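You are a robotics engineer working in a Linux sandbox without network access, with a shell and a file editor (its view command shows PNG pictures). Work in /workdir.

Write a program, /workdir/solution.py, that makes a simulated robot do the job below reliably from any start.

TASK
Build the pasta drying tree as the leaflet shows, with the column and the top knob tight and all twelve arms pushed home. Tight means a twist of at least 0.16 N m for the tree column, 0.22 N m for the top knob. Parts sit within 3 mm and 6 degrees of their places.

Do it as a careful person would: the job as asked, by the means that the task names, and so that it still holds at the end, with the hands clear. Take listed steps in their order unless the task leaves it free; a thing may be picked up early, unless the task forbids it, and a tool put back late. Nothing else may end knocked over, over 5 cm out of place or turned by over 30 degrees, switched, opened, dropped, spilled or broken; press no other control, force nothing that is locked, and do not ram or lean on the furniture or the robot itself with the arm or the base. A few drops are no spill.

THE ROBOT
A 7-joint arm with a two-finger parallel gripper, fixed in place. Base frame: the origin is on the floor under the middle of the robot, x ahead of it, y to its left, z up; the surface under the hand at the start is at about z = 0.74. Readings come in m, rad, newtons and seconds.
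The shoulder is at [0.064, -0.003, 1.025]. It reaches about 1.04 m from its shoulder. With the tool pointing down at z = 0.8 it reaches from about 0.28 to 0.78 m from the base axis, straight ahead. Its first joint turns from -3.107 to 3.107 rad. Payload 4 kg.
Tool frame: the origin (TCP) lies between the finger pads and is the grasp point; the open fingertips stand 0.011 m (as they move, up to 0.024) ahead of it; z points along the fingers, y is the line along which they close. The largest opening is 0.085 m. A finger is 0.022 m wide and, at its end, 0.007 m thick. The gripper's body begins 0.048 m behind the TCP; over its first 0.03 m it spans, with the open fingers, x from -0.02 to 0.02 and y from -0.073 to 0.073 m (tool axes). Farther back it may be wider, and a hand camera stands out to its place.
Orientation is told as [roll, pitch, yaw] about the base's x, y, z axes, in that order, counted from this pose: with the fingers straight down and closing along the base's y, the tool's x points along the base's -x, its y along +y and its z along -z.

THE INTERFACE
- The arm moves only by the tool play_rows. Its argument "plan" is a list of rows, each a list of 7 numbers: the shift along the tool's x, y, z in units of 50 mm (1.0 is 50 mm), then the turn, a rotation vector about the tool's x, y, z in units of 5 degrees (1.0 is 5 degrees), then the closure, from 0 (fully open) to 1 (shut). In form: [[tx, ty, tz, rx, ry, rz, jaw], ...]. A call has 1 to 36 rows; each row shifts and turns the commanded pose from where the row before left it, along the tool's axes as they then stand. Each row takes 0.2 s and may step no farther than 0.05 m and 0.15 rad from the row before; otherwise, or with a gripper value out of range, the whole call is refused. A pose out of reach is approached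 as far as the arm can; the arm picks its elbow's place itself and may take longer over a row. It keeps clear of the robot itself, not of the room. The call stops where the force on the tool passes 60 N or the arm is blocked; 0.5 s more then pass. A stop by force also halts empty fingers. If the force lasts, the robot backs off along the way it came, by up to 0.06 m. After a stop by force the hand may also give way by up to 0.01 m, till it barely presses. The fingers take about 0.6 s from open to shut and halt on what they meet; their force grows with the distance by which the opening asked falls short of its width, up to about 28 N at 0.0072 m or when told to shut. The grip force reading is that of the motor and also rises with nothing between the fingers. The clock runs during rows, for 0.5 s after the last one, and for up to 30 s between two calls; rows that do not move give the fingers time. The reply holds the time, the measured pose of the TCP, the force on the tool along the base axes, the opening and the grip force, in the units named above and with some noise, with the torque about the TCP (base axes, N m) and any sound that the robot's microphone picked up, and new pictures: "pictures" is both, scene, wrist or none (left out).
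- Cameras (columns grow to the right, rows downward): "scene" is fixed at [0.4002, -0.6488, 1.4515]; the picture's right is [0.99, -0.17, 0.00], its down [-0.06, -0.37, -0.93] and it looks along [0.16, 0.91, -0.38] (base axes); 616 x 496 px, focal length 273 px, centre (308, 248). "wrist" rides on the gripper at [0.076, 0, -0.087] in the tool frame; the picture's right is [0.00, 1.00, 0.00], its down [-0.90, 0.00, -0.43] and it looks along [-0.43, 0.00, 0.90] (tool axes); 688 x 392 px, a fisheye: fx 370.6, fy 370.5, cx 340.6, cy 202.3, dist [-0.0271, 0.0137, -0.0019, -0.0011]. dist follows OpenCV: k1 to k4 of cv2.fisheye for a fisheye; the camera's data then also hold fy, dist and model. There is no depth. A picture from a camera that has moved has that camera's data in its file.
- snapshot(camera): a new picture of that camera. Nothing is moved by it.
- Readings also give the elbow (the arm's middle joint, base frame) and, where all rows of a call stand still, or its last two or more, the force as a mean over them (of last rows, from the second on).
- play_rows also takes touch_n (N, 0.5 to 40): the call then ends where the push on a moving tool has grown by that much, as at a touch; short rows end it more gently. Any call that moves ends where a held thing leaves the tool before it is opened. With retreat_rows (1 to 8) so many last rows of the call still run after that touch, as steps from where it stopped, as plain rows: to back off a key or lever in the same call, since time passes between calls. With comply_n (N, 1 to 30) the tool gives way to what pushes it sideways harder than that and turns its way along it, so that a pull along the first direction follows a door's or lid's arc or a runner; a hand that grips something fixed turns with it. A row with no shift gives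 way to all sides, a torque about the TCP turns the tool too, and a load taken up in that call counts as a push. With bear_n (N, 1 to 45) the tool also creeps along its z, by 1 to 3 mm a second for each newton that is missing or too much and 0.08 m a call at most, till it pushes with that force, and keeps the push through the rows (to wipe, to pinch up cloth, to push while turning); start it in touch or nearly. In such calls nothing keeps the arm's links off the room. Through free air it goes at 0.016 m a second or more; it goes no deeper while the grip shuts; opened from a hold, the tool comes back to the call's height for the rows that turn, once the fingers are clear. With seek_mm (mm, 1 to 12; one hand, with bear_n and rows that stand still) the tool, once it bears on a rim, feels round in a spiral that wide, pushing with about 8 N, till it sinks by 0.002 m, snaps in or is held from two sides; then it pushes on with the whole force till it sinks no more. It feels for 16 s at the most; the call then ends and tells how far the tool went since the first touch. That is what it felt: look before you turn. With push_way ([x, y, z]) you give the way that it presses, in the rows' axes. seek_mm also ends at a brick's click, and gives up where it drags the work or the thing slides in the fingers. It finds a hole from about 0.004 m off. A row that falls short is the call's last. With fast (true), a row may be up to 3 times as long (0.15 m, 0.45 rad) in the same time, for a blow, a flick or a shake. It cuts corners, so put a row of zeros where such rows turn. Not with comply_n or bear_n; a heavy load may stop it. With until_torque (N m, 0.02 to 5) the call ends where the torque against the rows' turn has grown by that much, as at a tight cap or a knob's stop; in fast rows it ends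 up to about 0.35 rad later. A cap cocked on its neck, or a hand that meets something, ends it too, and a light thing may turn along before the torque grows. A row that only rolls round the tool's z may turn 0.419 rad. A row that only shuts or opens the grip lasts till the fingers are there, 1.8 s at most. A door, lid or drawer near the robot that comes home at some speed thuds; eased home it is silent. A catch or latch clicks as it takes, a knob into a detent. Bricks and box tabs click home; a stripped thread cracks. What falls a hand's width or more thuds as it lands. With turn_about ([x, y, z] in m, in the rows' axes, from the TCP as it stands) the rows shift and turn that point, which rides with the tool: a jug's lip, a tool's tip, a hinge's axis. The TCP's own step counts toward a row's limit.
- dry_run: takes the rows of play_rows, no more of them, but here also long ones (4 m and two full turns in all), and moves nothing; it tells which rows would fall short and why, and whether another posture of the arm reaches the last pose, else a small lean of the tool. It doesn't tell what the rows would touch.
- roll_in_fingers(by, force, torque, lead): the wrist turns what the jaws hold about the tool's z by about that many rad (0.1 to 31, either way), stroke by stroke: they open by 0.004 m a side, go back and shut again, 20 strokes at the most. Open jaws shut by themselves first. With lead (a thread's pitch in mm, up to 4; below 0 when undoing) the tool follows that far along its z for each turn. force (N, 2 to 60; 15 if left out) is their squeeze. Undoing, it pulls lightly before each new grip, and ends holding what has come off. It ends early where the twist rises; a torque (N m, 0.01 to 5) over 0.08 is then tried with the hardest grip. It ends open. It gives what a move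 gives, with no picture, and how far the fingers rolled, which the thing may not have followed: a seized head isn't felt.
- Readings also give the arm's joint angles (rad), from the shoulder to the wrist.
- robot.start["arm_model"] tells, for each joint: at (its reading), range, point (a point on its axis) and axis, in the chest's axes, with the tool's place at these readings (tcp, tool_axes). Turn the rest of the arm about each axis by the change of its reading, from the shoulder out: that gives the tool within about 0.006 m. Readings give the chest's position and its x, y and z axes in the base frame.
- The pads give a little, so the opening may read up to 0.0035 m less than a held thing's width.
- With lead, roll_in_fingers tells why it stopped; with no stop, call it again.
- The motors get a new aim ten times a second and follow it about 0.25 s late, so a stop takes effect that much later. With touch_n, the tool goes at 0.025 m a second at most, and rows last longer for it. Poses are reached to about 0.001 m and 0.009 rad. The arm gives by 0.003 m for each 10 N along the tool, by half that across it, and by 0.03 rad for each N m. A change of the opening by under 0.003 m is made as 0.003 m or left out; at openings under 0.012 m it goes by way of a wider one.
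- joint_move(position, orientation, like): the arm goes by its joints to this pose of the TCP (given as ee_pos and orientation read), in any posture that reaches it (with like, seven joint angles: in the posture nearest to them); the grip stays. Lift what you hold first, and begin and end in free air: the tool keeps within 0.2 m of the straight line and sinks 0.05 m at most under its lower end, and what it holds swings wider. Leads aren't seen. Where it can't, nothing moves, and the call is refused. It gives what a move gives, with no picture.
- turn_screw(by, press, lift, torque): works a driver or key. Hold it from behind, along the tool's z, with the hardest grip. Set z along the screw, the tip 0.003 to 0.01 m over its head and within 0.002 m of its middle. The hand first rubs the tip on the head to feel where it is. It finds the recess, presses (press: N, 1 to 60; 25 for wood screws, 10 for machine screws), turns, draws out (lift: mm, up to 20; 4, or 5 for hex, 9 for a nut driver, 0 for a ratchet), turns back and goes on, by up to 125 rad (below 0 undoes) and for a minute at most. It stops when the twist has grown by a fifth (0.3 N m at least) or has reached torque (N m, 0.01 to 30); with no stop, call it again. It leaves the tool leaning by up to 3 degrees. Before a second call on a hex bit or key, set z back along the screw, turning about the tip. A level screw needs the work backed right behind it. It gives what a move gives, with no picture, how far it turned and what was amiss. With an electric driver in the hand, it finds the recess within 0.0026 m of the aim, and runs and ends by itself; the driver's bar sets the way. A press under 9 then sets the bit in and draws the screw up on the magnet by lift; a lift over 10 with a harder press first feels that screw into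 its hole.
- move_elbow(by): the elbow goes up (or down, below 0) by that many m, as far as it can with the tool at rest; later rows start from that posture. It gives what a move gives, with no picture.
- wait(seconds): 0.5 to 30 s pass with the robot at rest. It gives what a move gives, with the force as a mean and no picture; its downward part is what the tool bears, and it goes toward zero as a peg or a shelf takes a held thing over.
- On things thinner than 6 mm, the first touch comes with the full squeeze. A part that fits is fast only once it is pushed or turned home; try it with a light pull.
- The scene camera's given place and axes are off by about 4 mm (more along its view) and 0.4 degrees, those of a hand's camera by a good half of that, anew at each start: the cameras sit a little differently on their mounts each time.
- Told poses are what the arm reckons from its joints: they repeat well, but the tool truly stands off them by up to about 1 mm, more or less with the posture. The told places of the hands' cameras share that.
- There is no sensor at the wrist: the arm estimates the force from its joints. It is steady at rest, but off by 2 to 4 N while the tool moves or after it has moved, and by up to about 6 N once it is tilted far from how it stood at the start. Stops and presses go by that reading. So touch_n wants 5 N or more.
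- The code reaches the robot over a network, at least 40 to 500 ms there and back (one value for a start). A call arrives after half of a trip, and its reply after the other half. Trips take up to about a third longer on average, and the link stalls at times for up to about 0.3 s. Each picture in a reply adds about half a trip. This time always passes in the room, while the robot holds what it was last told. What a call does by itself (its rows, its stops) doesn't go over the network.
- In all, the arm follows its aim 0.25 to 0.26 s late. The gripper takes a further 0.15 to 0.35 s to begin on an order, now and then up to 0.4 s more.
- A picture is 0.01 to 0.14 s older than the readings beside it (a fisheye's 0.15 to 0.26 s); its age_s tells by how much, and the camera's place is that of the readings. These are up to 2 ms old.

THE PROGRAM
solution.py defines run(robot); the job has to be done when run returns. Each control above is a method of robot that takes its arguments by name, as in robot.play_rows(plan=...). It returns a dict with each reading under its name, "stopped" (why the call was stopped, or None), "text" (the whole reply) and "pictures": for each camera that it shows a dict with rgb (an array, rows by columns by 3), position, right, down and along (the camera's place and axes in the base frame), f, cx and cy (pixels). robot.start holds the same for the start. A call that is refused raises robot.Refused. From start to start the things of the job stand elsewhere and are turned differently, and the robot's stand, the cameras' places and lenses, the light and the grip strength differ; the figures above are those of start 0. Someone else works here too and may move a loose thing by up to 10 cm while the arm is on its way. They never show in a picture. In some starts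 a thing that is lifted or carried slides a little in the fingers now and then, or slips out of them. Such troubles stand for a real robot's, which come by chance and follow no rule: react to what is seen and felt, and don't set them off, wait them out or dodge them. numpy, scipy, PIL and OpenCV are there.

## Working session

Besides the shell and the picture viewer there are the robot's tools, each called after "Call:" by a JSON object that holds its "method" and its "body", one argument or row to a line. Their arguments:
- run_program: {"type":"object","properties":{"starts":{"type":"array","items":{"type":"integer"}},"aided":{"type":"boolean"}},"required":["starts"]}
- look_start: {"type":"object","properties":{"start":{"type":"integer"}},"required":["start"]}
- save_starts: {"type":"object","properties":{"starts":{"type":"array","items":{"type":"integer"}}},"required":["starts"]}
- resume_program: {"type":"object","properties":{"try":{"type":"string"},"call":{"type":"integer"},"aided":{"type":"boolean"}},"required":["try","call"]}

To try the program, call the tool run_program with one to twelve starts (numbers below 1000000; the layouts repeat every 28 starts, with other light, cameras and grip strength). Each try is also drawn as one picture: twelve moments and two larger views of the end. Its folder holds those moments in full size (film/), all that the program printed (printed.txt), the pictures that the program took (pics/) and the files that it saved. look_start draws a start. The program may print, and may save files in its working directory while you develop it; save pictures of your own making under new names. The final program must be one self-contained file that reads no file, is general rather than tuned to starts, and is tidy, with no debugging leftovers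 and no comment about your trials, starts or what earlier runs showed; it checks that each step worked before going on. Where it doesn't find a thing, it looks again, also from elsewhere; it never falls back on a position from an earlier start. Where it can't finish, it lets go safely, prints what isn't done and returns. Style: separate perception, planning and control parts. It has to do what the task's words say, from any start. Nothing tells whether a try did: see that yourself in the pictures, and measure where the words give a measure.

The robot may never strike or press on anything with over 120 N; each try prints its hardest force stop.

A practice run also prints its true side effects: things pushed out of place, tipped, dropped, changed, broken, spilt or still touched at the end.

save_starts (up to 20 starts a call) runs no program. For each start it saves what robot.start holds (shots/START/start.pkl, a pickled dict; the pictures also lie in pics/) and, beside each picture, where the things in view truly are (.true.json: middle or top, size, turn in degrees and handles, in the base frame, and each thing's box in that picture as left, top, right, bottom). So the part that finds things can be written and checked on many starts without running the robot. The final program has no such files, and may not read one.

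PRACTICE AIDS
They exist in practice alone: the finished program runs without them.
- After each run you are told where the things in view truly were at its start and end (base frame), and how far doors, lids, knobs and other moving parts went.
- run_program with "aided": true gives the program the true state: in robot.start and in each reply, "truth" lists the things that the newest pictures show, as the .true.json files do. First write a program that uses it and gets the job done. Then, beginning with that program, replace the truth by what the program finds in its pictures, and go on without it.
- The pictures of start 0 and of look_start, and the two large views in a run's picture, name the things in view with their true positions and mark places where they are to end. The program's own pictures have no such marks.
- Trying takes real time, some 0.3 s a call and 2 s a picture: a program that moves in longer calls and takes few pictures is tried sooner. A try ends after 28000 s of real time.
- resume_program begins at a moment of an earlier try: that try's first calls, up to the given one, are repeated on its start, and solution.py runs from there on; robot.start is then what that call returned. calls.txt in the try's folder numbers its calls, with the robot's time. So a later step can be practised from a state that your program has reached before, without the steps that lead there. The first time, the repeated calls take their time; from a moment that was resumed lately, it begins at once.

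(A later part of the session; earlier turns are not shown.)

```bash
cd /workdir && cat src/00*.py src/10*.py src/20*.py
```

```text
"""Builds the pasta drying tree of the leaflet.

Order of the leaflet: column on the marble base; three times a hub and a spacer, each hub
turned 30 degrees further anticlockwise; the top knob; four arms per hub, from the bottom up.

Parts of this file: dimensions, geometry, perception, planning, control, the job.
All lengths are in metres, angles in radians, and places in the robot's base frame.
"""
import contextlib
import copy
import functools
import itertools
from dataclasses import dataclass, field, replace

import cv2
import numpy as np
from scipy import ndimage
from scipy.spatial.transform import Rotation

# ======================================================================================
# Dimensions
# ======================================================================================


@dataclass(frozen=True)
class Kind:
    """A kind of part. All are round about their own z axis, which starts at their foot."""
    name: str
    colour: str
    profile: tuple          # (height, radius) along the outline of the coloured portion
    blocks: tuple           # (from, to, radius) of the cylinders that enclose the whole part
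    grip_width: float = 0.0
    reversible: bool = False
    slope: float = 0.0      # how its axis rises when it lies on its side

    @property
    def length(self):
        return self.blocks[-1][1]

    @property
    def radius(self):
        return max(block[2] for block in self.blocks)


BASE = Kind("base", "white", ((0.021, 0.085), (0.024, 0.082)), ((0, 0.024, 0.085), (0.024, 0.038, 0.005)))
COLUMN = Kind("column", "wood",
              ((0, 0.026), (0.008, 0.026), (0.022, 0.015), (0.108, 0.015), (0.116, 0.02), (0.12, 0.02)),
              ((0, 0.02, 0.026), (0.02, 0.11, 0.015), (0.11, 0.12, 0.02), (0.12, 0.28, 0.004)), 0.030, False, -0.06)
ROD = Kind("rod", "usable", ((0, 0.004), (0.16, 0.004)), ((0, 0.16, 0.004),), 0.008)
HUB = Kind("hub", "brown", ((0, 0.028), (0.028, 0.028)), ((0, 0.028, 0.028),), 0.056, True)
SPACER = Kind("spacer", "wood", ((0, 0.014), (0.02, 0.014)), ((0, 0.02, 0.014),), 0.028, True)
KNOB = Kind("knob", "green",
            ((0, 0.012), (0.008, 0.012), (0.012, 0.0154), (0.018, 0.0175), (0.024, 0.0175), (0.030, 0.0154),
             (0.035, 0.011), (0.039, 0.003)), ((0, 0.039, 0.018),), 0.034, False, 0.29)
ARM = Kind("arm", "wood", ((0, 0.0045), (0.0015, 0.006), (0.1585, 0.006), (0.16, 0.0045)),
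           ((0, 0.16, 0.006),), 0.012, True)

KIT = {COLUMN: 1, HUB: 3, SPACER: 3, KNOB: 1, ARM: 12}

TABLE_Z = 0.74
BASE_HEIGHT, SHOULDER_HEIGHT = 0.024, 0.12
HOLE_RADIUS, HOLE_BOTTOM = 0.0066, 0.0095
KNOB_CENTRE, THREAD_PITCH = 0.021, 0.00125
FREE_DROP = 0.0085          # how far the column and the knob go over their screws before the threads meet
PROTRUSION = 0.0022         # how far an arm may be seen to stand out and still count as home
HUB_STAGGER, ARM_DROOP = np.radians(30), np.radians(3.5)
COLUMN_TORQUE, KNOB_TORQUE = 0.16, 0.22
RACK_LENGTH, RACK_WIDTH, RACK_HEIGHT, RACK_FLOOR, RAIL_OFFSET = 0.26, 0.12, 0.022, 0.006, 0.052
LEAFLET_WIDTH, LEAFLET_HEIGHT, LEAFLET_LEAN = 0.42, 0.30, 0.33

MAX_OPENING, PAD_WIDTH, PAD_CENTRE, SET_DOWN_GAP = 0.0853, 0.022, 0.018, 0.005
CAMERA_PLACE = np.array([0.076, 0.0, -0.087])
CAMERA_REACH = np.radians(52.5)     # how far off the tool's z the hand camera sees, past the fingers

UP = np.array([0.0, 0.0, 1.0])
TOOL_DOWN = np.diag([-1.0, 1.0, -1.0])
FELL_SHORT = "it fell short"


class Trouble(Exception):
    """A step did not work; the message says what was seen or felt."""


class NoWay(Trouble):
    """A pose cannot be reached."""


class Lost(Trouble):
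    """A thing is not where it was last seen."""


class BadGrip(Trouble):
    """The part in the hand cannot be fitted as it is held."""


# ======================================================================================
# Geometry
# ======================================================================================

def unit(v):
    v = np.asarray(v, float)
    return v / np.maximum(np.linalg.norm(v, axis=-1, keepdims=True), 1e-12)


def dot(a, b):
    return np.sum(a * b, axis=-1)


def ramp(x, low, high):
    """0 up to low and 1 from high on; high may be the smaller one."""
    return np.clip((x - low) / (high - low), 0, 1)


def wrap(angle, period=2 * np.pi):
    return (np.asarray(angle) + period / 2) % period - period / 2


def heading(angle):
    """Level unit vector(s) at this angle from the x axis."""
    angle = np.asarray(angle, float)
    return np.stack([np.cos(angle), np.sin(angle), np.zeros_like(angle)], -1)


def bearing(v):
    return np.arctan2(v[..., 1], v[..., 0])


def at_height(point, z):
    return np.array([point[0], point[1], z], float)


def level_distance(a, b):
    return np.hypot(a[..., 0] - b[..., 0], a[..., 1] - b[..., 1])


def about(axis, angle):
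    """Rotation matrix, or stack of them, about the coordinate axis 0, 1 or 2."""
    angle = np.asarray(angle, float)
    i, j = (axis + 1) % 3, (axis + 2) % 3
    m = np.zeros(angle.shape + (3, 3))
    m[..., axis, axis] = 1.0
    m[..., i, i] = m[..., j, j] = np.cos(angle)
    m[..., j, i] = np.sin(angle)
    m[..., i, j] = -np.sin(angle)
    return m


def turn_matrix(rotvec):
    return Rotation.from_rotvec(rotvec).as_matrix()


def turn_vector(matrix):
    return Rotation.from_matrix(matrix).as_rotvec()


def axes_along(direction):
    """Axes whose z is this direction and whose y is level."""
    return about(2, bearing(direction)) @ about(1, np.arccos(np.clip(unit(direction)[2], -1, 1)))


def tool_axes(camera_side, lean=0.0):
    """Axes of the downward tool with the hand camera towards the bearing camera_side.

    A positive lean moves the wrist to the camera's side.
    """
    return about(2, camera_side) @ about(1, lean) @ about(0, np.pi)


@dataclass
class Pose:
    """A place and axes (columns); both may be stacks."""
    p: np.ndarray
    R: np.ndarray

    def __matmul__(self, other):
        return Pose(self.p + (self.R @ other.p[..., None])[..., 0], self.R @ other.R)

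    def __getitem__(self, index):
        return Pose(self.p[index], self.R[index])

    def inverse(self):
        back = np.swapaxes(self.R, -1, -2)
        return Pose(-(back @ self.p[..., None])[..., 0], back)

    @property
    def axis(self):
        return self.R[..., 2]

    def world(self, local):
        return self.p + np.asarray(local) @ self.R.T

    def local(self, point):
        return (np.asarray(point) - self.p) @ self.R

    def shifted(self, by):
        return Pose(self.p + by, self.R)

    def advanced(self, distance):
        """Shifted along its own z."""
        return self.shifted(distance * self.axis)

    def turned(self, centre, rotvec):
        m = turn_matrix(rotvec)
        return Pose(centre + m @ (self.p - centre), m @ self.R)

    def towards(self, other, fraction):
        step = turn_vector(other.R @ self.R.T)
        return Pose(self.p + fraction * (other.p - self.p), turn_matrix(fraction * step) @ self.R)

    def gap(self, other):
        return (float(np.linalg.norm(other.p - self.p)),
                float(np.linalg.norm(turn_vector(other.R @ self.R.T))))


def upright(place, yaw=0.0):
    return Pose(np.asarray(place, float), about(2, yaw))


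def spin(angle):
    """The pure turn(s) about z."""
    return Pose(np.zeros(np.shape(angle) + (3,)), about(2, angle))


def stack(poses):
    return Pose(np.array([s.p for s in poses]), np.array([s.R for s in poses]))


def holding(local, point, R):
    """The pose with axes R that brings its point local to point."""
    return Pose(np.asarray(point) - R @ np.asarray(local), R)


def cylinder_distance(local, low, high, radius):
    radial = np.hypot(local[..., 0], local[..., 1]) - radius
    axial = np.abs(local[..., 2] - (low + high) / 2) - (high - low) / 2
    return np.hypot(np.maximum(radial, 0), np.maximum(axial, 0)) + np.minimum(np.maximum(radial, axial), 0)


@dataclass(eq=False)
class Part:
    """A part with the pose of its foot; support is the share of its outline that was seen."""
    kind: Kind
    pose: Pose
    support: float = 0.0

    @property
    def middle(self):
        return self.pose.advanced(self.kind.length / 2).p

    @property
    def standing(self):
        return self.pose.axis[2] > 0.9

    @property
    def plumb(self):
        return self.pose.axis[2] > 0.9999

    def reversed(self):
        return self.pose @ Pose(self.kind.length * UP, about(0, np.pi))

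    def core(self):
        """Points along the axis of the coloured portion."""
        return self.pose.world(np.outer(np.linspace(0.1, 0.9, 7) * self.kind.profile[-1][0], UP))

    def distance(self, pts):
        local = self.pose.local(pts)
        return np.min([cylinder_distance(local, *block) for block in self.kind.blocks], axis=0)

    def hulls(self):
        """Sets of points whose convex hulls enclose the part."""
        round_ = heading(np.linspace(0, 2 * np.pi, 12, endpoint=False))
        return [self.pose.world(np.vstack([(radius + 0.003) * round_ + z * UP for z in np.linspace(low, high, 4)]))
                for low, high, radius in self.kind.blocks]

    def spheres(self):
        """Rows of (x, y, z, radius) that enclose the part."""
        rows = []
        for low, high, radius in self.kind.blocks:
            inset = min(radius, high - low) / 2
            heights = np.linspace(low + inset, high - inset, int((high - low) / max(radius, 0.008) / 1.5) + 1)
            rows += [(*self.pose.advanced(z).p, radius) for z in heights]
        return np.array(rows)


def lying(kind, ground, yaw):
    """A part on its side, with the middle of its coloured portion over this point of the ground."""
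    heights, radii = np.array(kind.profile).T
    centre = heights[-1] / 2
    rise = np.max(radii * np.cos(kind.slope) - (heights - centre) * np.sin(kind.slope))
    return Part(kind, holding(centre * UP, ground + rise * UP, axes_along(heading(yaw) + np.tan(kind.slope) * UP)))


def stacked(parts):
    """One part with the outline of these parts, which stand one on the other."""
    foot = parts[0].pose.p
    profile = [(z + part.pose.p[2] - foot[2], radius) for part in parts for z, radius in part.kind.profile]
    profile = tuple((z + 1e-5 * i, radius) for i, (z, radius) in enumerate(profile))
    return Part(Kind("tree", "timber", profile, ((0, profile[-1][0], HUB.radius),)), upright(foot))


def stack_height(level):
    """The height of the foot of a hub; for level 3 that of the knob."""
    return TABLE_Z + BASE_HEIGHT + SHOULDER_HEIGHT + level * (HUB.length + SPACER.length)


def hole_poses(hub_pose):
    """The poses of level arms that are fully in the four holes of a hub."""
    ways = heading(bearing(hub_pose.R[:, 0]) + np.arange(4) * np.pi / 2)
    return [Pose(hub_pose.advanced(HUB.length / 2).p + HOLE_BOTTOM * way, axes_along(way)) for way in ways]


def hanging(hole, swing=0.0):
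    """An arm in the hole with this pose; it droops in its socket, and may be swung aside."""
    mouth = hole.advanced(HUB.radius - HOLE_BOTTOM).p
    return Part(ARM, hole.turned(mouth, ARM_DROOP * np.cross(UP, hole.axis) + swing * UP))


@dataclass(eq=False)
class Box:
    pose: Pose
    half: np.ndarray

    def distance(self, pts):
        d = np.abs(self.pose.local(pts)) - self.half
        return np.linalg.norm(np.maximum(d, 0), axis=-1) + np.minimum(d.max(-1), 0)

    def hulls(self):
        return [self.pose.world(self.half * list(itertools.product(np.linspace(-1, 1, 5), repeat=3)))]

    def covers(self, pts, margin=0.0):
        """Whether the points lie over or under this upright box, widened by the margin."""
        return np.all(np.abs(self.pose.local(pts)[..., :2]) < self.half[:2] + margin, axis=-1)


@dataclass(eq=False)
class Wall:
    """Everything behind a plane."""
    point: np.ndarray
    normal: np.ndarray

    def distance(self, pts):
        return (pts - self.point) @ self.normal


def fingertip_reach(opening):
    """How far the fingertips stand ahead of the TCP; the fingers swing on 57.5 mm links."""
    return float(np.sqrt(0.0575 ** 2 - (opening / 2 - 0.0057) ** 2)) - 0.033


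# ======================================================================================
# Perception: pictures and colours
# ======================================================================================

def tints(rgb):
    """Yellowness and redness as logarithms of channel ratios, and the brightness."""
    logs = np.log(rgb + 4.0)
    return logs[..., 1] - logs[..., 2], logs[..., 0] - logs[..., 1], rgb.mean(-1)


class HandCamera:
    """What holds for all pictures of the hand camera: its mounting error and its colour cast."""

    def __init__(self):
        self.mount = upright(np.zeros(3))
        self.table_tint = None

    def learn_tint(self, pictures):
        """Takes the colour of the table, the bluest large thing in view, as the reference."""
        pixels = np.vstack([cv2.blur(p["rgb"], (3, 3))[::3, ::3].reshape(-1, 3) for p in pictures])
        yellow, red, light = tints(pixels[pixels.max(1) < 250].astype(np.float32))
        warmth = np.where(light > 85, yellow + red, np.nan)
        table = warmth < np.nanpercentile(warmth, 12) + 0.09
        self.table_tint = float(np.median(yellow[table])), float(np.median(red[table]))


class View:
    """A picture of the hand camera, with the maps of its colours."""

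    def __init__(self, camera, picture, opening):
        self.camera, self.picture = camera, picture
        self.told = Pose(np.array(picture["position"], float),
                         np.array([picture[name] for name in ("right", "down", "along")], float).T)
        self.focal = picture["f"]
        self.rgb = cv2.GaussianBlur(picture["rgb"].astype(np.float32), (0, 0), 0.6)
        self.maps = self.classify()
        self.maps["usable"] = self.beside_fingers(opening)

    @property
    def pose(self):
        return self.told @ self.camera.mount

    def classify(self):
        yellow, red, light = tints(self.rgb)
        yellow, red = yellow - self.camera.table_tint[0], red - self.camera.table_tint[1]
        warm, green, shade = yellow + red, (yellow - red) / 2, ramp(light, 75, 45)
        pink = cv2.GaussianBlur(red - yellow, (0, 0), 0.6)
        wood = ramp(yellow, 0.2, 0.3) * ramp(red, 0.52, 0.46) * ramp(red, 0.0, 0.08) * ramp(light, 40, 60)
        brown = ramp(red + 0.2 * shade, 0.38, 0.48) * ramp(yellow + 0.1 * shade, 0.18, 0.28) * ramp(light, 190, 160)
        return {
            "table": ramp(warm, 0.17, 0.11) * ramp(green, 0.055, 0.035) * ramp(light, 50, 70),
            "white": ramp(warm, 0.10, 0.16) * ramp(yellow, 0.30, 0.22) * ramp(light, 120, 160),
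            "wood": wood,
            "lit wood": wood * light * np.exp(3 * (pink + 0.25)),
            "pink": pink,
            "brown": brown,
            "timber": np.maximum(wood, brown),
            "green": ramp(red, -0.05, -0.13) * ramp(yellow, 0.08, 0.16),
            "light": light,
            "rgb": self.rgb,
            "look": np.dstack([yellow, red, 0.35 * np.log(light + 20)]),
< truncated lines 411-534 >
...b))
    inside, outside = np.maximum(own[:, :-10], own[:, 2:-8]), own[:, 10:]
    change *= 1 - 0.5 * outside
    if part.kind is ARM:    # against a rack an arm may show by nothing but its pinker hue
        pink = view.read("pink", pixels)
        fading = np.clip(1.2 * (pink[:, :-10] - pink[:, 7:-3]), 0, 0.1) * outside * own[:, 7:-3]
        change, slope = np.maximum(change, fading), np.maximum(slope, 600 * fading)
    response = change * inside * (usable[:, :-10] * usable[:, 10:] > 0.99)
    steps = steps[5:-5]
    best = np.clip(np.argmax(response * np.exp(-0.6 * (steps / reach) ** 2), 1), 1, len(steps) - 2)
    rows, near = np.arange(len(points))[:, None], np.clip(best[:, None] + np.arange(-4, 5), 0, len(steps) - 1)
    peak = slope[rows, near]
    peak = np.maximum(peak - 0.6 * peak.max(1, keepdims=True), 1e-9)
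    offset = dot(peak, steps[near]) / peak.sum(1)
    return Edges(view, points, outward, offset, ramp(response[rows[:, 0], best], 0.015, 0.06))


def stretch_support(part, views, bounds, least_points):
    """The share of the outline that lies on edges: in all, and between bounds along the axis where enough is in view."""
    found = [edges for view in views if (edges := find_edges(part, view, 0)) is not None]
    if not found:
        return 0.0, []
    hits = np.concatenate([edges.hits for edges in found])
    stretch = np.digitize(part.pose.local(np.vstack([edges.points for edges in found]))[:, 2], bounds)
    return hits.mean(), [hits[stretch == i].mean() for i, least in enumerate(least_points) if sum(stretch == i) >= least]


def support(part, views):
    """The share of the outline that lies on edges; an arm also needs some in each of its stretches."""
    whole, stretches = stretch_support(part, views, (0.002, 0.03, 0.13, 0.158), (6, 16, 16, 16, 6))
    return float(min(whole, 0.25 + min(stretches, default=0.0)) if part.kind is ARM else whole)


def freedom(shifts=(), turns=()):
    """The ways in which a fit may move a thing: columns of (shift, turn), each one deviation long."""
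    return np.array([[*s, 0, 0, 0] for s in shifts] + [[0, 0, 0, *t] for t in turns], float).reshape(-1, 6).T


def sliding(deviation):
    return freedom(deviation * np.eye(3)[:2])


def floating(part, shift, tilt):
    return freedom(np.diag(np.broadcast_to(shift, 3)), np.broadcast_to(tilt, 2)[:, None] * part.pose.R.T[:2])


class OutlineFit:
    """Moves parts, and on request the camera's mount, until their outlines lie on edges."""

    MOUNT_FREEDOM = freedom(np.diag((0.002, 0.002, 0.006)), 0.004 * np.eye(3))
    EDGE_NOISE, INDEPENDENT_POINTS = 0.5, 12

    def __init__(self, parts, freedoms, views, calibrate=False):
        self.parts, self.views, self.camera = parts, views, views[0].camera
        self.freedoms = list(freedoms) + [self.MOUNT_FREEDOM if calibrate else freedom()]
        ends = np.cumsum([0] + [f.shape[1] for f in self.freedoms])
        self.slots = [slice(a, b) for a, b in zip(ends, ends[1:])]
        self.moved = np.zeros(ends[-1] + len(parts))
        self.swell = ends[-1]

    def run(self, window):
        for scale in (1, 0.7, 0.4, 0.2, 0, 0):
            found = [(i, edges) for i, part in enumerate(self.parts) for view in self.views
                     if (edges := find_edges(part, view, scale * window)) is not None]
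            if not found:
                break
            self.apply(self.solve(found, scale * window))
        for part in self.parts:
            part.support = support(part, self.views)

    def solve(self, found, window):
        """The robust least-squares step, in deviations, towards the edges."""
        rows, offsets, weights, spreads = [], [], [], []
        for i, edges in found:
            eye, count = edges.view.pose, len(edges.points)
            slope = edges.outward / edges.pixel_size[:, None]
            row = np.zeros((count, len(self.moved)))
            row[:, self.slots[i]] = np.c_[slope, np.cross(edges.points - self.parts[i].middle, slope)] @ self.freedoms[i]
            row[:, self.slots[-1]] = -np.c_[slope @ eye.R, np.cross(edges.points - eye.p, slope) @ eye.R] @ self.freedoms[-1]
            row[:, self.swell + i] = self.EDGE_NOISE
            rows.append(row)
            offsets.append(edges.offset - self.EDGE_NOISE * self.moved[self.swell + i])
            weights.append(edges.strength * min(1, self.INDEPENDENT_POINTS / count) / self.EDGE_NOISE ** 2)
            spreads.append(np.maximum(0.8, 0.4 * window / edges.pixel_size))
        rows, offsets, weights, spreads = map(np.concatenate, (rows, offsets, weights, spreads))
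        step = np.zeros(len(self.moved))
        for slack in (3, 2, 1, 1, 1):
            weighted = rows.T * (weights / (1 + ((offsets - rows @ step) / (slack * spreads)) ** 2) ** 2)
            step = np.linalg.solve(weighted @ rows + np.eye(len(step)), weighted @ offsets - self.moved)
        return step

    def apply(self, step):
        self.moved += step
        twists = [f @ step[slot] for f, slot in zip(self.freedoms, self.slots)]
        for part, twist in zip(self.parts, twists):
            part.pose = part.pose.turned(part.middle, twist[3:]).shifted(twist[:3])
        self.camera.mount = self.camera.mount @ Pose(twists[-1][:3], turn_matrix(twists[-1][3:]))


def fitted(part, ways, views, window):
    """A copy of the part, fitted to the views."""
    part = replace(part)
    OutlineFit([part], [ways], views).run(window)
    return part


def anywhere(deviation):
    return freedom(np.diag((deviation, deviation, 0.5 * deviation)))


def sighted(part, views, least, trust=0.9):
    """The level shift of an upright part that the views show, or None if none shows it near its place.

    A view from the side is only believed across its line of sight.
    """
    weights, pulls = [], []
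    for view in views:
        found = fitted(part, anywhere(0.003), [view], 0.006)
        shift, sight = found.pose.p - part.pose.p, unit(part.middle - view.pose.p)
        trace("   sighted", part.kind.name, found.support, np.array([shift @ unit(np.cross(UP, sight)), shift @ sight, shift[2]]) * 1e3)
        if found.support >= least and np.linalg.norm(shift) < 0.008:
            across = unit(np.cross(UP, sight))
            onward = np.cross(across, UP)
            weights.append(np.outer(across, across) + sight[2] ** 8 * np.outer(onward, onward))
            pulls.append(weights[-1] @ (shift - sight * shift[2] / min(sight[2], -0.5)))
    return np.linalg.solve(sum(weights) + (1 / trust - 1) * np.eye(3), sum(pulls)) if weights else None


def hinged(part, hinge, shifts, turns):
    """The freedom of a part to shift, and to turn about a point."""
    turns = np.array(turns)
    return np.c_[freedom(shifts), np.c_[np.cross(turns, part.middle - hinge), turns].T]


def best_fit(guesses, ways, views, window, good):
    """The fit of the first guess, unless that is not good and the fit of another one is clearly better."""
    best = None
    for guess in guesses:
        found = fitted(guess, ways(guess), views, window)
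        if best is None or found.support > best.support + 0.1:
            best = found
        if best.support >= good:
            break
    return best


def lengthwise_shift(arm, views, reach=0.08, step=0.002):
    """How far to slide an arm along itself onto the stretch that has its colour and its side edges."""
    marks = np.arange(-reach, ARM.length + reach, step)
    bar = Part(replace(ARM, profile=((marks[0], ARM.radius), (marks[-1], ARM.radius))), arm.pose)
    core, evidence = arm.pose.world(np.outer(marks, UP)), np.zeros(len(marks))
    for view in views:
        evidence -= 2 * view.shows(core) * (1 - view.read("wood", view.project(core[None]))[0])
        if edges := find_edges(bar, view, 0):
            np.add.at(evidence, np.argmin(np.abs(arm.pose.local(edges.points)[:, 2:] - marks), 1), edges.hits - 0.3)
    totals = np.convolve(evidence, np.ones(round(ARM.length / step)), "valid")
    shifts = marks[:len(totals)]
    return shifts[np.argmax(totals - 60 * np.abs(shifts))]


def fitted_lengthwise(part, ways, views):
    """A fitted copy of the part; an arm whose sides fit but not its ends is tried further along as well."""
    first = fitted(part, ways(part), views, 0.006)
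    if part.kind is ARM and 0.24 < first.support < 0.7 and abs(shift := lengthwise_shift(first, views)) > 0.004:
        second = fitted(replace(first, pose=first.pose.advanced(shift)), ways(first), views, 0.005)
        return second if second.support > first.support - 0.15 else first
    return first


def fitted_in_hand(part, tool, view, slides=(0.0,), tips=(0.0,)):
    """The best fit of a held part: it may sit aside with the pads, and have slid or tipped between them."""
    side, across, forward = tool.R.T
    pads, axis = tool.advanced(PAD_CENTRE).p, part.pose.axis
    if part.kind is ARM:
        normal = np.cross(across, axis)
        shifts, turns = [0.001 * across, 0.002 * axis, 0.0015 * normal], [0.02 * across, 0.005 * normal]
    else:
        shifts, turns = [0.001 * across, 0.002 * side, 0.002 * forward], [0.01 * across]
    guesses = [replace(part, pose=part.pose.turned(pads, tip * across).shifted(slide * axis))
               for slide, tip in itertools.product(slides, tips)]
    return best_fit(guesses, lambda guess: hinged(guess, pads, shifts, turns), [view], 0.005, 0.4)


def seen_in_hand(part, tool, view):
    """A held part as the view shows it, however it has slipped."""
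    if part.kind is ARM:
        return fitted_in_hand(part, tool, view, (0.0, lengthwise_shift(part, [view])), (0.0, -0.1, 0.1, -0.25, 0.25))
    found = fitted_in_hand(part, tool, view, (0.0, -0.007, -0.014), (0.0, -0.12, 0.12))
    sight = unit(part.pose.advanced(0.012).p - view.pose.p)
    found.pose = found.pose.shifted(-sight * np.clip((found.pose.p - part.pose.p) @ sight, -0.002, 0.002))
    return found


def sitting_in_hand(arm, tool, view, woodwork):
    """The held arm as the view shows it, or None if its colour or its edges are not about where they should be.

    Edges in front of other woodwork are left out.
    """
    plain = view.without(woodwork)
    found = fitted_in_hand(arm, tool, plain)
    core = found.pose.world(np.outer(np.arange(0.004, ARM.length - 0.003, 0.001), UP))
    lit = view.shows(core) & (np.linalg.norm(core - tool.advanced(PAD_CENTRE).p, axis=1) > 0.03)
    gaps = np.sum(lit & (view.read("wood", view.project(core[None]))[0] < 0.5))
    _, stretches = stretch_support(found, [plain], (0.002, 0.158), (6, 16, 6))
    trace("   sitting", gaps, np.array(stretches) * 100, arm.pose.local(found.pose.p) * 1e3)
    sits = gaps <= 4 and min(stretches, default=1.0) > 0.35 and np.linalg.norm(found.pose.p - arm.pose.p) < 0.007
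    return found if sits else None


def seen_in_hole(hole, views):
    """The arm that hangs in a hole, given by the pose of a level arm that is fully in; it may stand out."""
    way, mouth = hole.axis, hole.advanced(HUB.radius - HOLE_BOTTOM).p
    side = np.cross(UP, way)
    guesses = [hanging(hole.advanced(out), swing) for out in (0, 0.006, 0.012) for swing in (0, -0.05, 0.05)]
    shifts, turns = [0.003 * way, 0.001 * side, 0.0007 * UP], [0.03 * UP, 0.012 * side]
    return best_fit(guesses, lambda guess: hinged(guess, mouth, shifts, turns), views, 0.005, 0.6)


def laid_down(arm, views):
    """The arm laid level on one of the usual rests, if that fits the views about as well as its own pose."""
    rests = TABLE_Z + np.array([ARM.radius, ARM.radius + RACK_FLOOR, RACK_HEIGHT])
    ends = np.maximum([arm.pose.p[2], arm.reversed().p[2]], rests[0])
    rest = rests[np.argmin(np.abs(rests - ends.mean()))]
    if np.abs(ends - rest).max() < 0.004:
        pose = holding(ARM.length / 2 * UP, at_height(arm.middle, rest), axes_along(at_height(arm.pose.axis, 0)))
        level = fitted(Part(ARM, pose), freedom(0.003 * np.eye(3)[:2], [0.03 * UP]), views, 0.003)
        if level.support > arm.support - 0.15:
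            return level
    one, other = at_height(arm.pose.p, ends[0]), at_height(arm.reversed().p, ends[1])
    return replace(arm, pose=Pose(one, axes_along(other - one)))


def seen_lying(part, views):
    """A lying part as the views show it."""
    found = fitted_lengthwise(part, lambda guess: floating(guess, (0.005, 0.005, 0.003), 0.04), views)
    return laid_down(found, views) if part.kind is ARM else found


def hole_contrast(hub, view, angles, rise=0.0, width=0.3):
    """How much darker it is just inside than just outside the rims of holes at these angles round a hub.

    Also returns how well the view shows each of these places.
    """
    around, rings = np.linspace(0, 2 * np.pi, 24, endpoint=False), []
    for radius in HOLE_RADIUS * np.array([1 - width, 1 + width]):
        side = HUB.radius * heading(angles[:, None] + np.arcsin(radius * np.cos(around) / HUB.radius))
        pixels = view.project(hub.pose.world(side + (HUB.length / 2 + rise + radius * np.sin(around))[:, None] * UP))
        rings.append((np.log(view.read("light", pixels) + 6), view.read("usable", pixels) > 0.99))
    shown = rings[0][1] & rings[1][1]
    contrast = (np.clip(rings[1][0] - rings[0][0], -0.6, 0.6) * shown).sum(1) / (shown.sum(1) + 1e-9)
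    facing = dot(heading(angles), unit(hub.pose.local(view.pose.p) - HUB.radius * heading(angles)))
    return contrast, ramp(facing, 0.15, 0.8) * ramp(shown.mean(1), 0.6, 1.0)


def summit(score):
    """Weights that pick out the top of a score."""
    return np.maximum(score - 0.8 * score.max(), 1e-12)


def hole_yaw(hub, views):
    """The turn about the hub's axis that brings its x onto a side hole, and the holes' contrast."""
    angles = np.radians(np.arange(0, 360, 0.5))
    total, weight = np.zeros(len(angles)), np.zeros(len(angles))
    for view in views:
        seen_there = fitted(hub, anywhere(0.0015), [view], 0.003)
        contrast, seen = hole_contrast(seen_there, view, angles, width=0.15)
        total, weight = total + seen * contrast, weight + seen
    contrast = total.reshape(4, -1).sum(0) / (weight.reshape(4, -1).sum(0) + 0.2)
    return float(np.angle(summit(contrast) @ np.exp(4j * angles[:len(contrast)])) / 4), float(contrast.max())


def hole_offset(hub, way, view):
    """By what turn round the hub and what rise the hole that faces this way is off its place, or None."""
    turns, rises = np.radians(np.arange(-12, 12.1, 0.5)), np.arange(-0.004, 0.0041, 0.0004)
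    angles = bearing(way @ hub.pose.R) + turns
    contrast, seen = np.array([hole_contrast(hub, view, angles, rise, 0.12) for rise in rises]).transpose(1, 0, 2)
    best = np.unravel_index(np.argmax(contrast * (seen > 0)), contrast.shape)
    trace("   hole", contrast[best], seen[best], np.degrees(turns[best[1]]), rises[best[0]] * 1e3)
    if contrast[best] < 0.2 or seen[best] < 0.4:
        return None
    weights = summit(contrast * (seen > 0))
    return np.average(turns, weights=weights.sum(0)), np.average(rises, weights=weights.sum(1))
```

```bash
cd /workdir && sed -n 60,190p src/20_views.py
```

```text
            "rgb": self.rgb,
            "look": np.dstack([yellow, red, 0.35 * np.log(light + 20)]),
        }

    def beside_fingers(self, opening):
        """1 for the pixels that the fingers and their links do not hide."""
        mask = np.ones(self.rgb.shape[:2], np.float32)
        tip, inner = fingertip_reach(opening), opening / 2
        axes = about(1, -0.445) @ about(2, np.pi / 2)
        camera = Pose(CAMERA_PLACE, axes) @ self.camera.mount
        pad = (0.012, (-0.0015, 0.009), (0.001, -0.04))
        back = (0.012, (0.0, 0.015), (-0.017, -0.04))
        joint = (0.02, (0.001, 0.017), (-0.037, -0.06))
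        link = (0.02, (0.001, 0.033), (-0.047, -0.06))
        knuckle = (0.02, (0.001, 0.05), (-0.057, -0.066))
        for side, (depth, across, along) in itertools.product((-1, 1), (pad, back, joint, link, knuckle)):
            corners = np.array(list(itertools.product((-depth, 0, depth), across, along))) + (0, inner, tip)
            pixels = self.pixels(camera.local(corners * (1, side, 1)))
            cv2.fillConvexPoly(mask, cv2.convexHull(np.round(pixels).astype(np.int32)), 0.0)
        mask[[0, -1]] = mask[:, [0, -1]] = 0
        return mask

    def without(self, shapes):
        """This view with the pixels that the shapes take up marked as unusable."""
        other, mask = copy.copy(self), self.maps["usable"].copy()
        for points in itertools.chain(*(shape.hulls() for shape in shapes)):
            cv2.fillConvexPoly(mask, cv2.convexHull(np.round(self.project(points)).astype(np.int32)), 0.0)
        other.maps = {**self.maps, "usable": mask}
        return other

    def pixels(self, local):
        """Where points in the camera's axes show in the fisheye picture."""
        p = self.picture
        off = np.maximum(np.hypot(local[..., 0], local[..., 1]), 1e-9)
        angle = np.minimum(np.arctan2(off, local[..., 2]), 1.4)
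        scale = angle * np.polyval([*p["dist"][::-1], 1.0], angle ** 2) / off
        return np.stack([p["cx"] + p["f"] * scale * local[..., 0], p["cy"] + p["fy"] * scale * local[..., 1]], -1)

    def project(self, pts):
        return self.pixels(self.pose.local(pts)).astype(np.float32)

    def read(self, name, pixels):
        """A map's values at a two-dimensional array of pixels; 0 outside the picture."""
        return cv2.remap(self.maps[name], pixels, None, cv2.INTER_LINEAR)

    def shows(self, pts):
        return self.read("usable", self.project(np.reshape(pts, (1, -1, 3))))[0] > 0.99


# ======================================================================================
# Perception: fitting the outlines of parts
# ======================================================================================

def silhouette(kind, eye):
    """Points on the outline of a part seen from eye, and the outward directions; in its frame."""
    profile = np.array([(kind.profile[0][0], 0), *kind.profile, (kind.profile[-1][0], 0)])
    steps = np.diff(profile, axis=0)
    faces = unit(np.c_[steps[:, 0], -steps[:, 1]])
    round_ = heading(np.linspace(0, 2 * np.pi, max(28, int(kind.radius / 0.0007)), endpoint=False))
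    points, outward = [], []
    for (height, radius), before, after in zip(profile[1:-1], faces, faces[1:]):
        rim = radius * round_ + height * UP
        one, two = (face[0] * round_ + face[1] * UP for face in (before, after))
        across = unit(np.cross(np.cross(UP, round_), eye - rim))
        on_edge = dot(one, eye - rim) * dot(two, eye - rim) < 0
        points.append(rim[on_edge])
        outward.append((across * np.sign(dot(across, one + two))[:, None])[on_edge])
    for start, step, (out, up) in zip(profile[1:-2], steps[1:-1], faces[1:-1]):
        count = int(np.hypot(*step) / max(0.002, kind.length / 70))
        height, radius = (start + np.outer((np.arange(count) + 0.5) / max(count, 1), step)).T
        cosine = (radius - up / out * (eye[2] - height)) / max(np.hypot(eye[0], eye[1]), 1e-6)
        real = np.abs(cosine) < 1
        for side in (-1, 1):
            radial = heading(bearing(eye) + side * np.arccos(cosine[real]))
            points.append(radius[real, None] * radial + height[real, None] * UP)
            outward.append(out * radial + up * UP)
    points, outward = np.vstack(points), np.vstack(outward)
    free = ~ray_meets(kind, eye, points + 0.0007 * outward)
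    return points[free], outward[free]


def ray_meets(kind, eye, through):
    """Whether the rays from eye through these points meet the part; in its frame."""
    heights, radii = np.array(kind.profile).T
    ray = through - eye
    nearest = -(ray[:, :2] @ eye[:2]) / np.maximum(dot(ray[:, :2], ray[:, :2]), 1e-12)
    rise = np.where(np.abs(ray[:, 2:]) < 1e-9, 1e-9, ray[:, 2:])
    probes = eye + np.c_[nearest, (heights - eye[2]) / rise][..., None] * ray[:, None]
    within = np.abs(probes[..., 2] - (heights[0] + heights[-1]) / 2) <= np.ptp(heights) / 2 + 1e-6
    return np.any(within & (np.hypot(probes[..., 0], probes[..., 1]) < np.interp(probes[..., 2], heights, radii)), 1)


@dataclass
class Edges:
    """Outline points of a part in one view, and how many pixels further out an edge was found."""
    view: View
    points: np.ndarray
    outward: np.ndarray
    offset: np.ndarray
    strength: np.ndarray

    @property
    def pixel_size(self):
        return np.linalg.norm(self.points - self.view.pose.p, axis=1) / self.view.focal

    @property
    def hits(self):
        """For each point, how well it lies on an edge."""
        return self.strength * ramp(np.abs(self.offset) - 0.0004 / self.pixel_size, 1.6, 0.9)


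def find_edges(part, view, window):
    """Looks for the part's edge within window of where its outline should be; None if out of view."""
    eye = view.pose.p
    points, outward = silhouette(part.kind, part.pose.local(eye))
    points, outward = part.pose.world(points), outward @ part.pose.R.T
    shown = view.shows(points) if len(points) else []
    if np.sum(shown) < 8:
        return None
    points, outward = points[shown], outward[shown]
    size = np.linalg.norm(points - eye, axis=1) / view.focal
    reach = max(2.5, window / np.median(size))
    steps = np.arange(-np.ceil(reach) - 3, np.ceil(reach) + 3.1, 0.5)
    pixels = view.project(points[:, None] + steps[:, None] * (size[:, None] * outward)[:, None])
    look, rgb, own, usable = (view.read(name, pixels) for name in ("look", "rgb", part.kind.colour, "usable"))
    change, slope = (np.linalg.norm(values[:, 7:-3] - values[:, 3:-7], axis=-1) for values in (look, rgb))
    inside, outside = np.maximum(own[:, :-10], own[:, 2:-8]), own[:, 10:]
    change *= 1 - 0.5 * outside
    if part.kind is ARM:    # against a rack an arm may show by nothing but its pinker hue
        pink = view.read("pink", pixels)
        fading = np.clip(1.2 * (pink[:, :-10] - pink[:, 7:-3]), 0, 0.1) * outside * own[:, 7:-3]
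```

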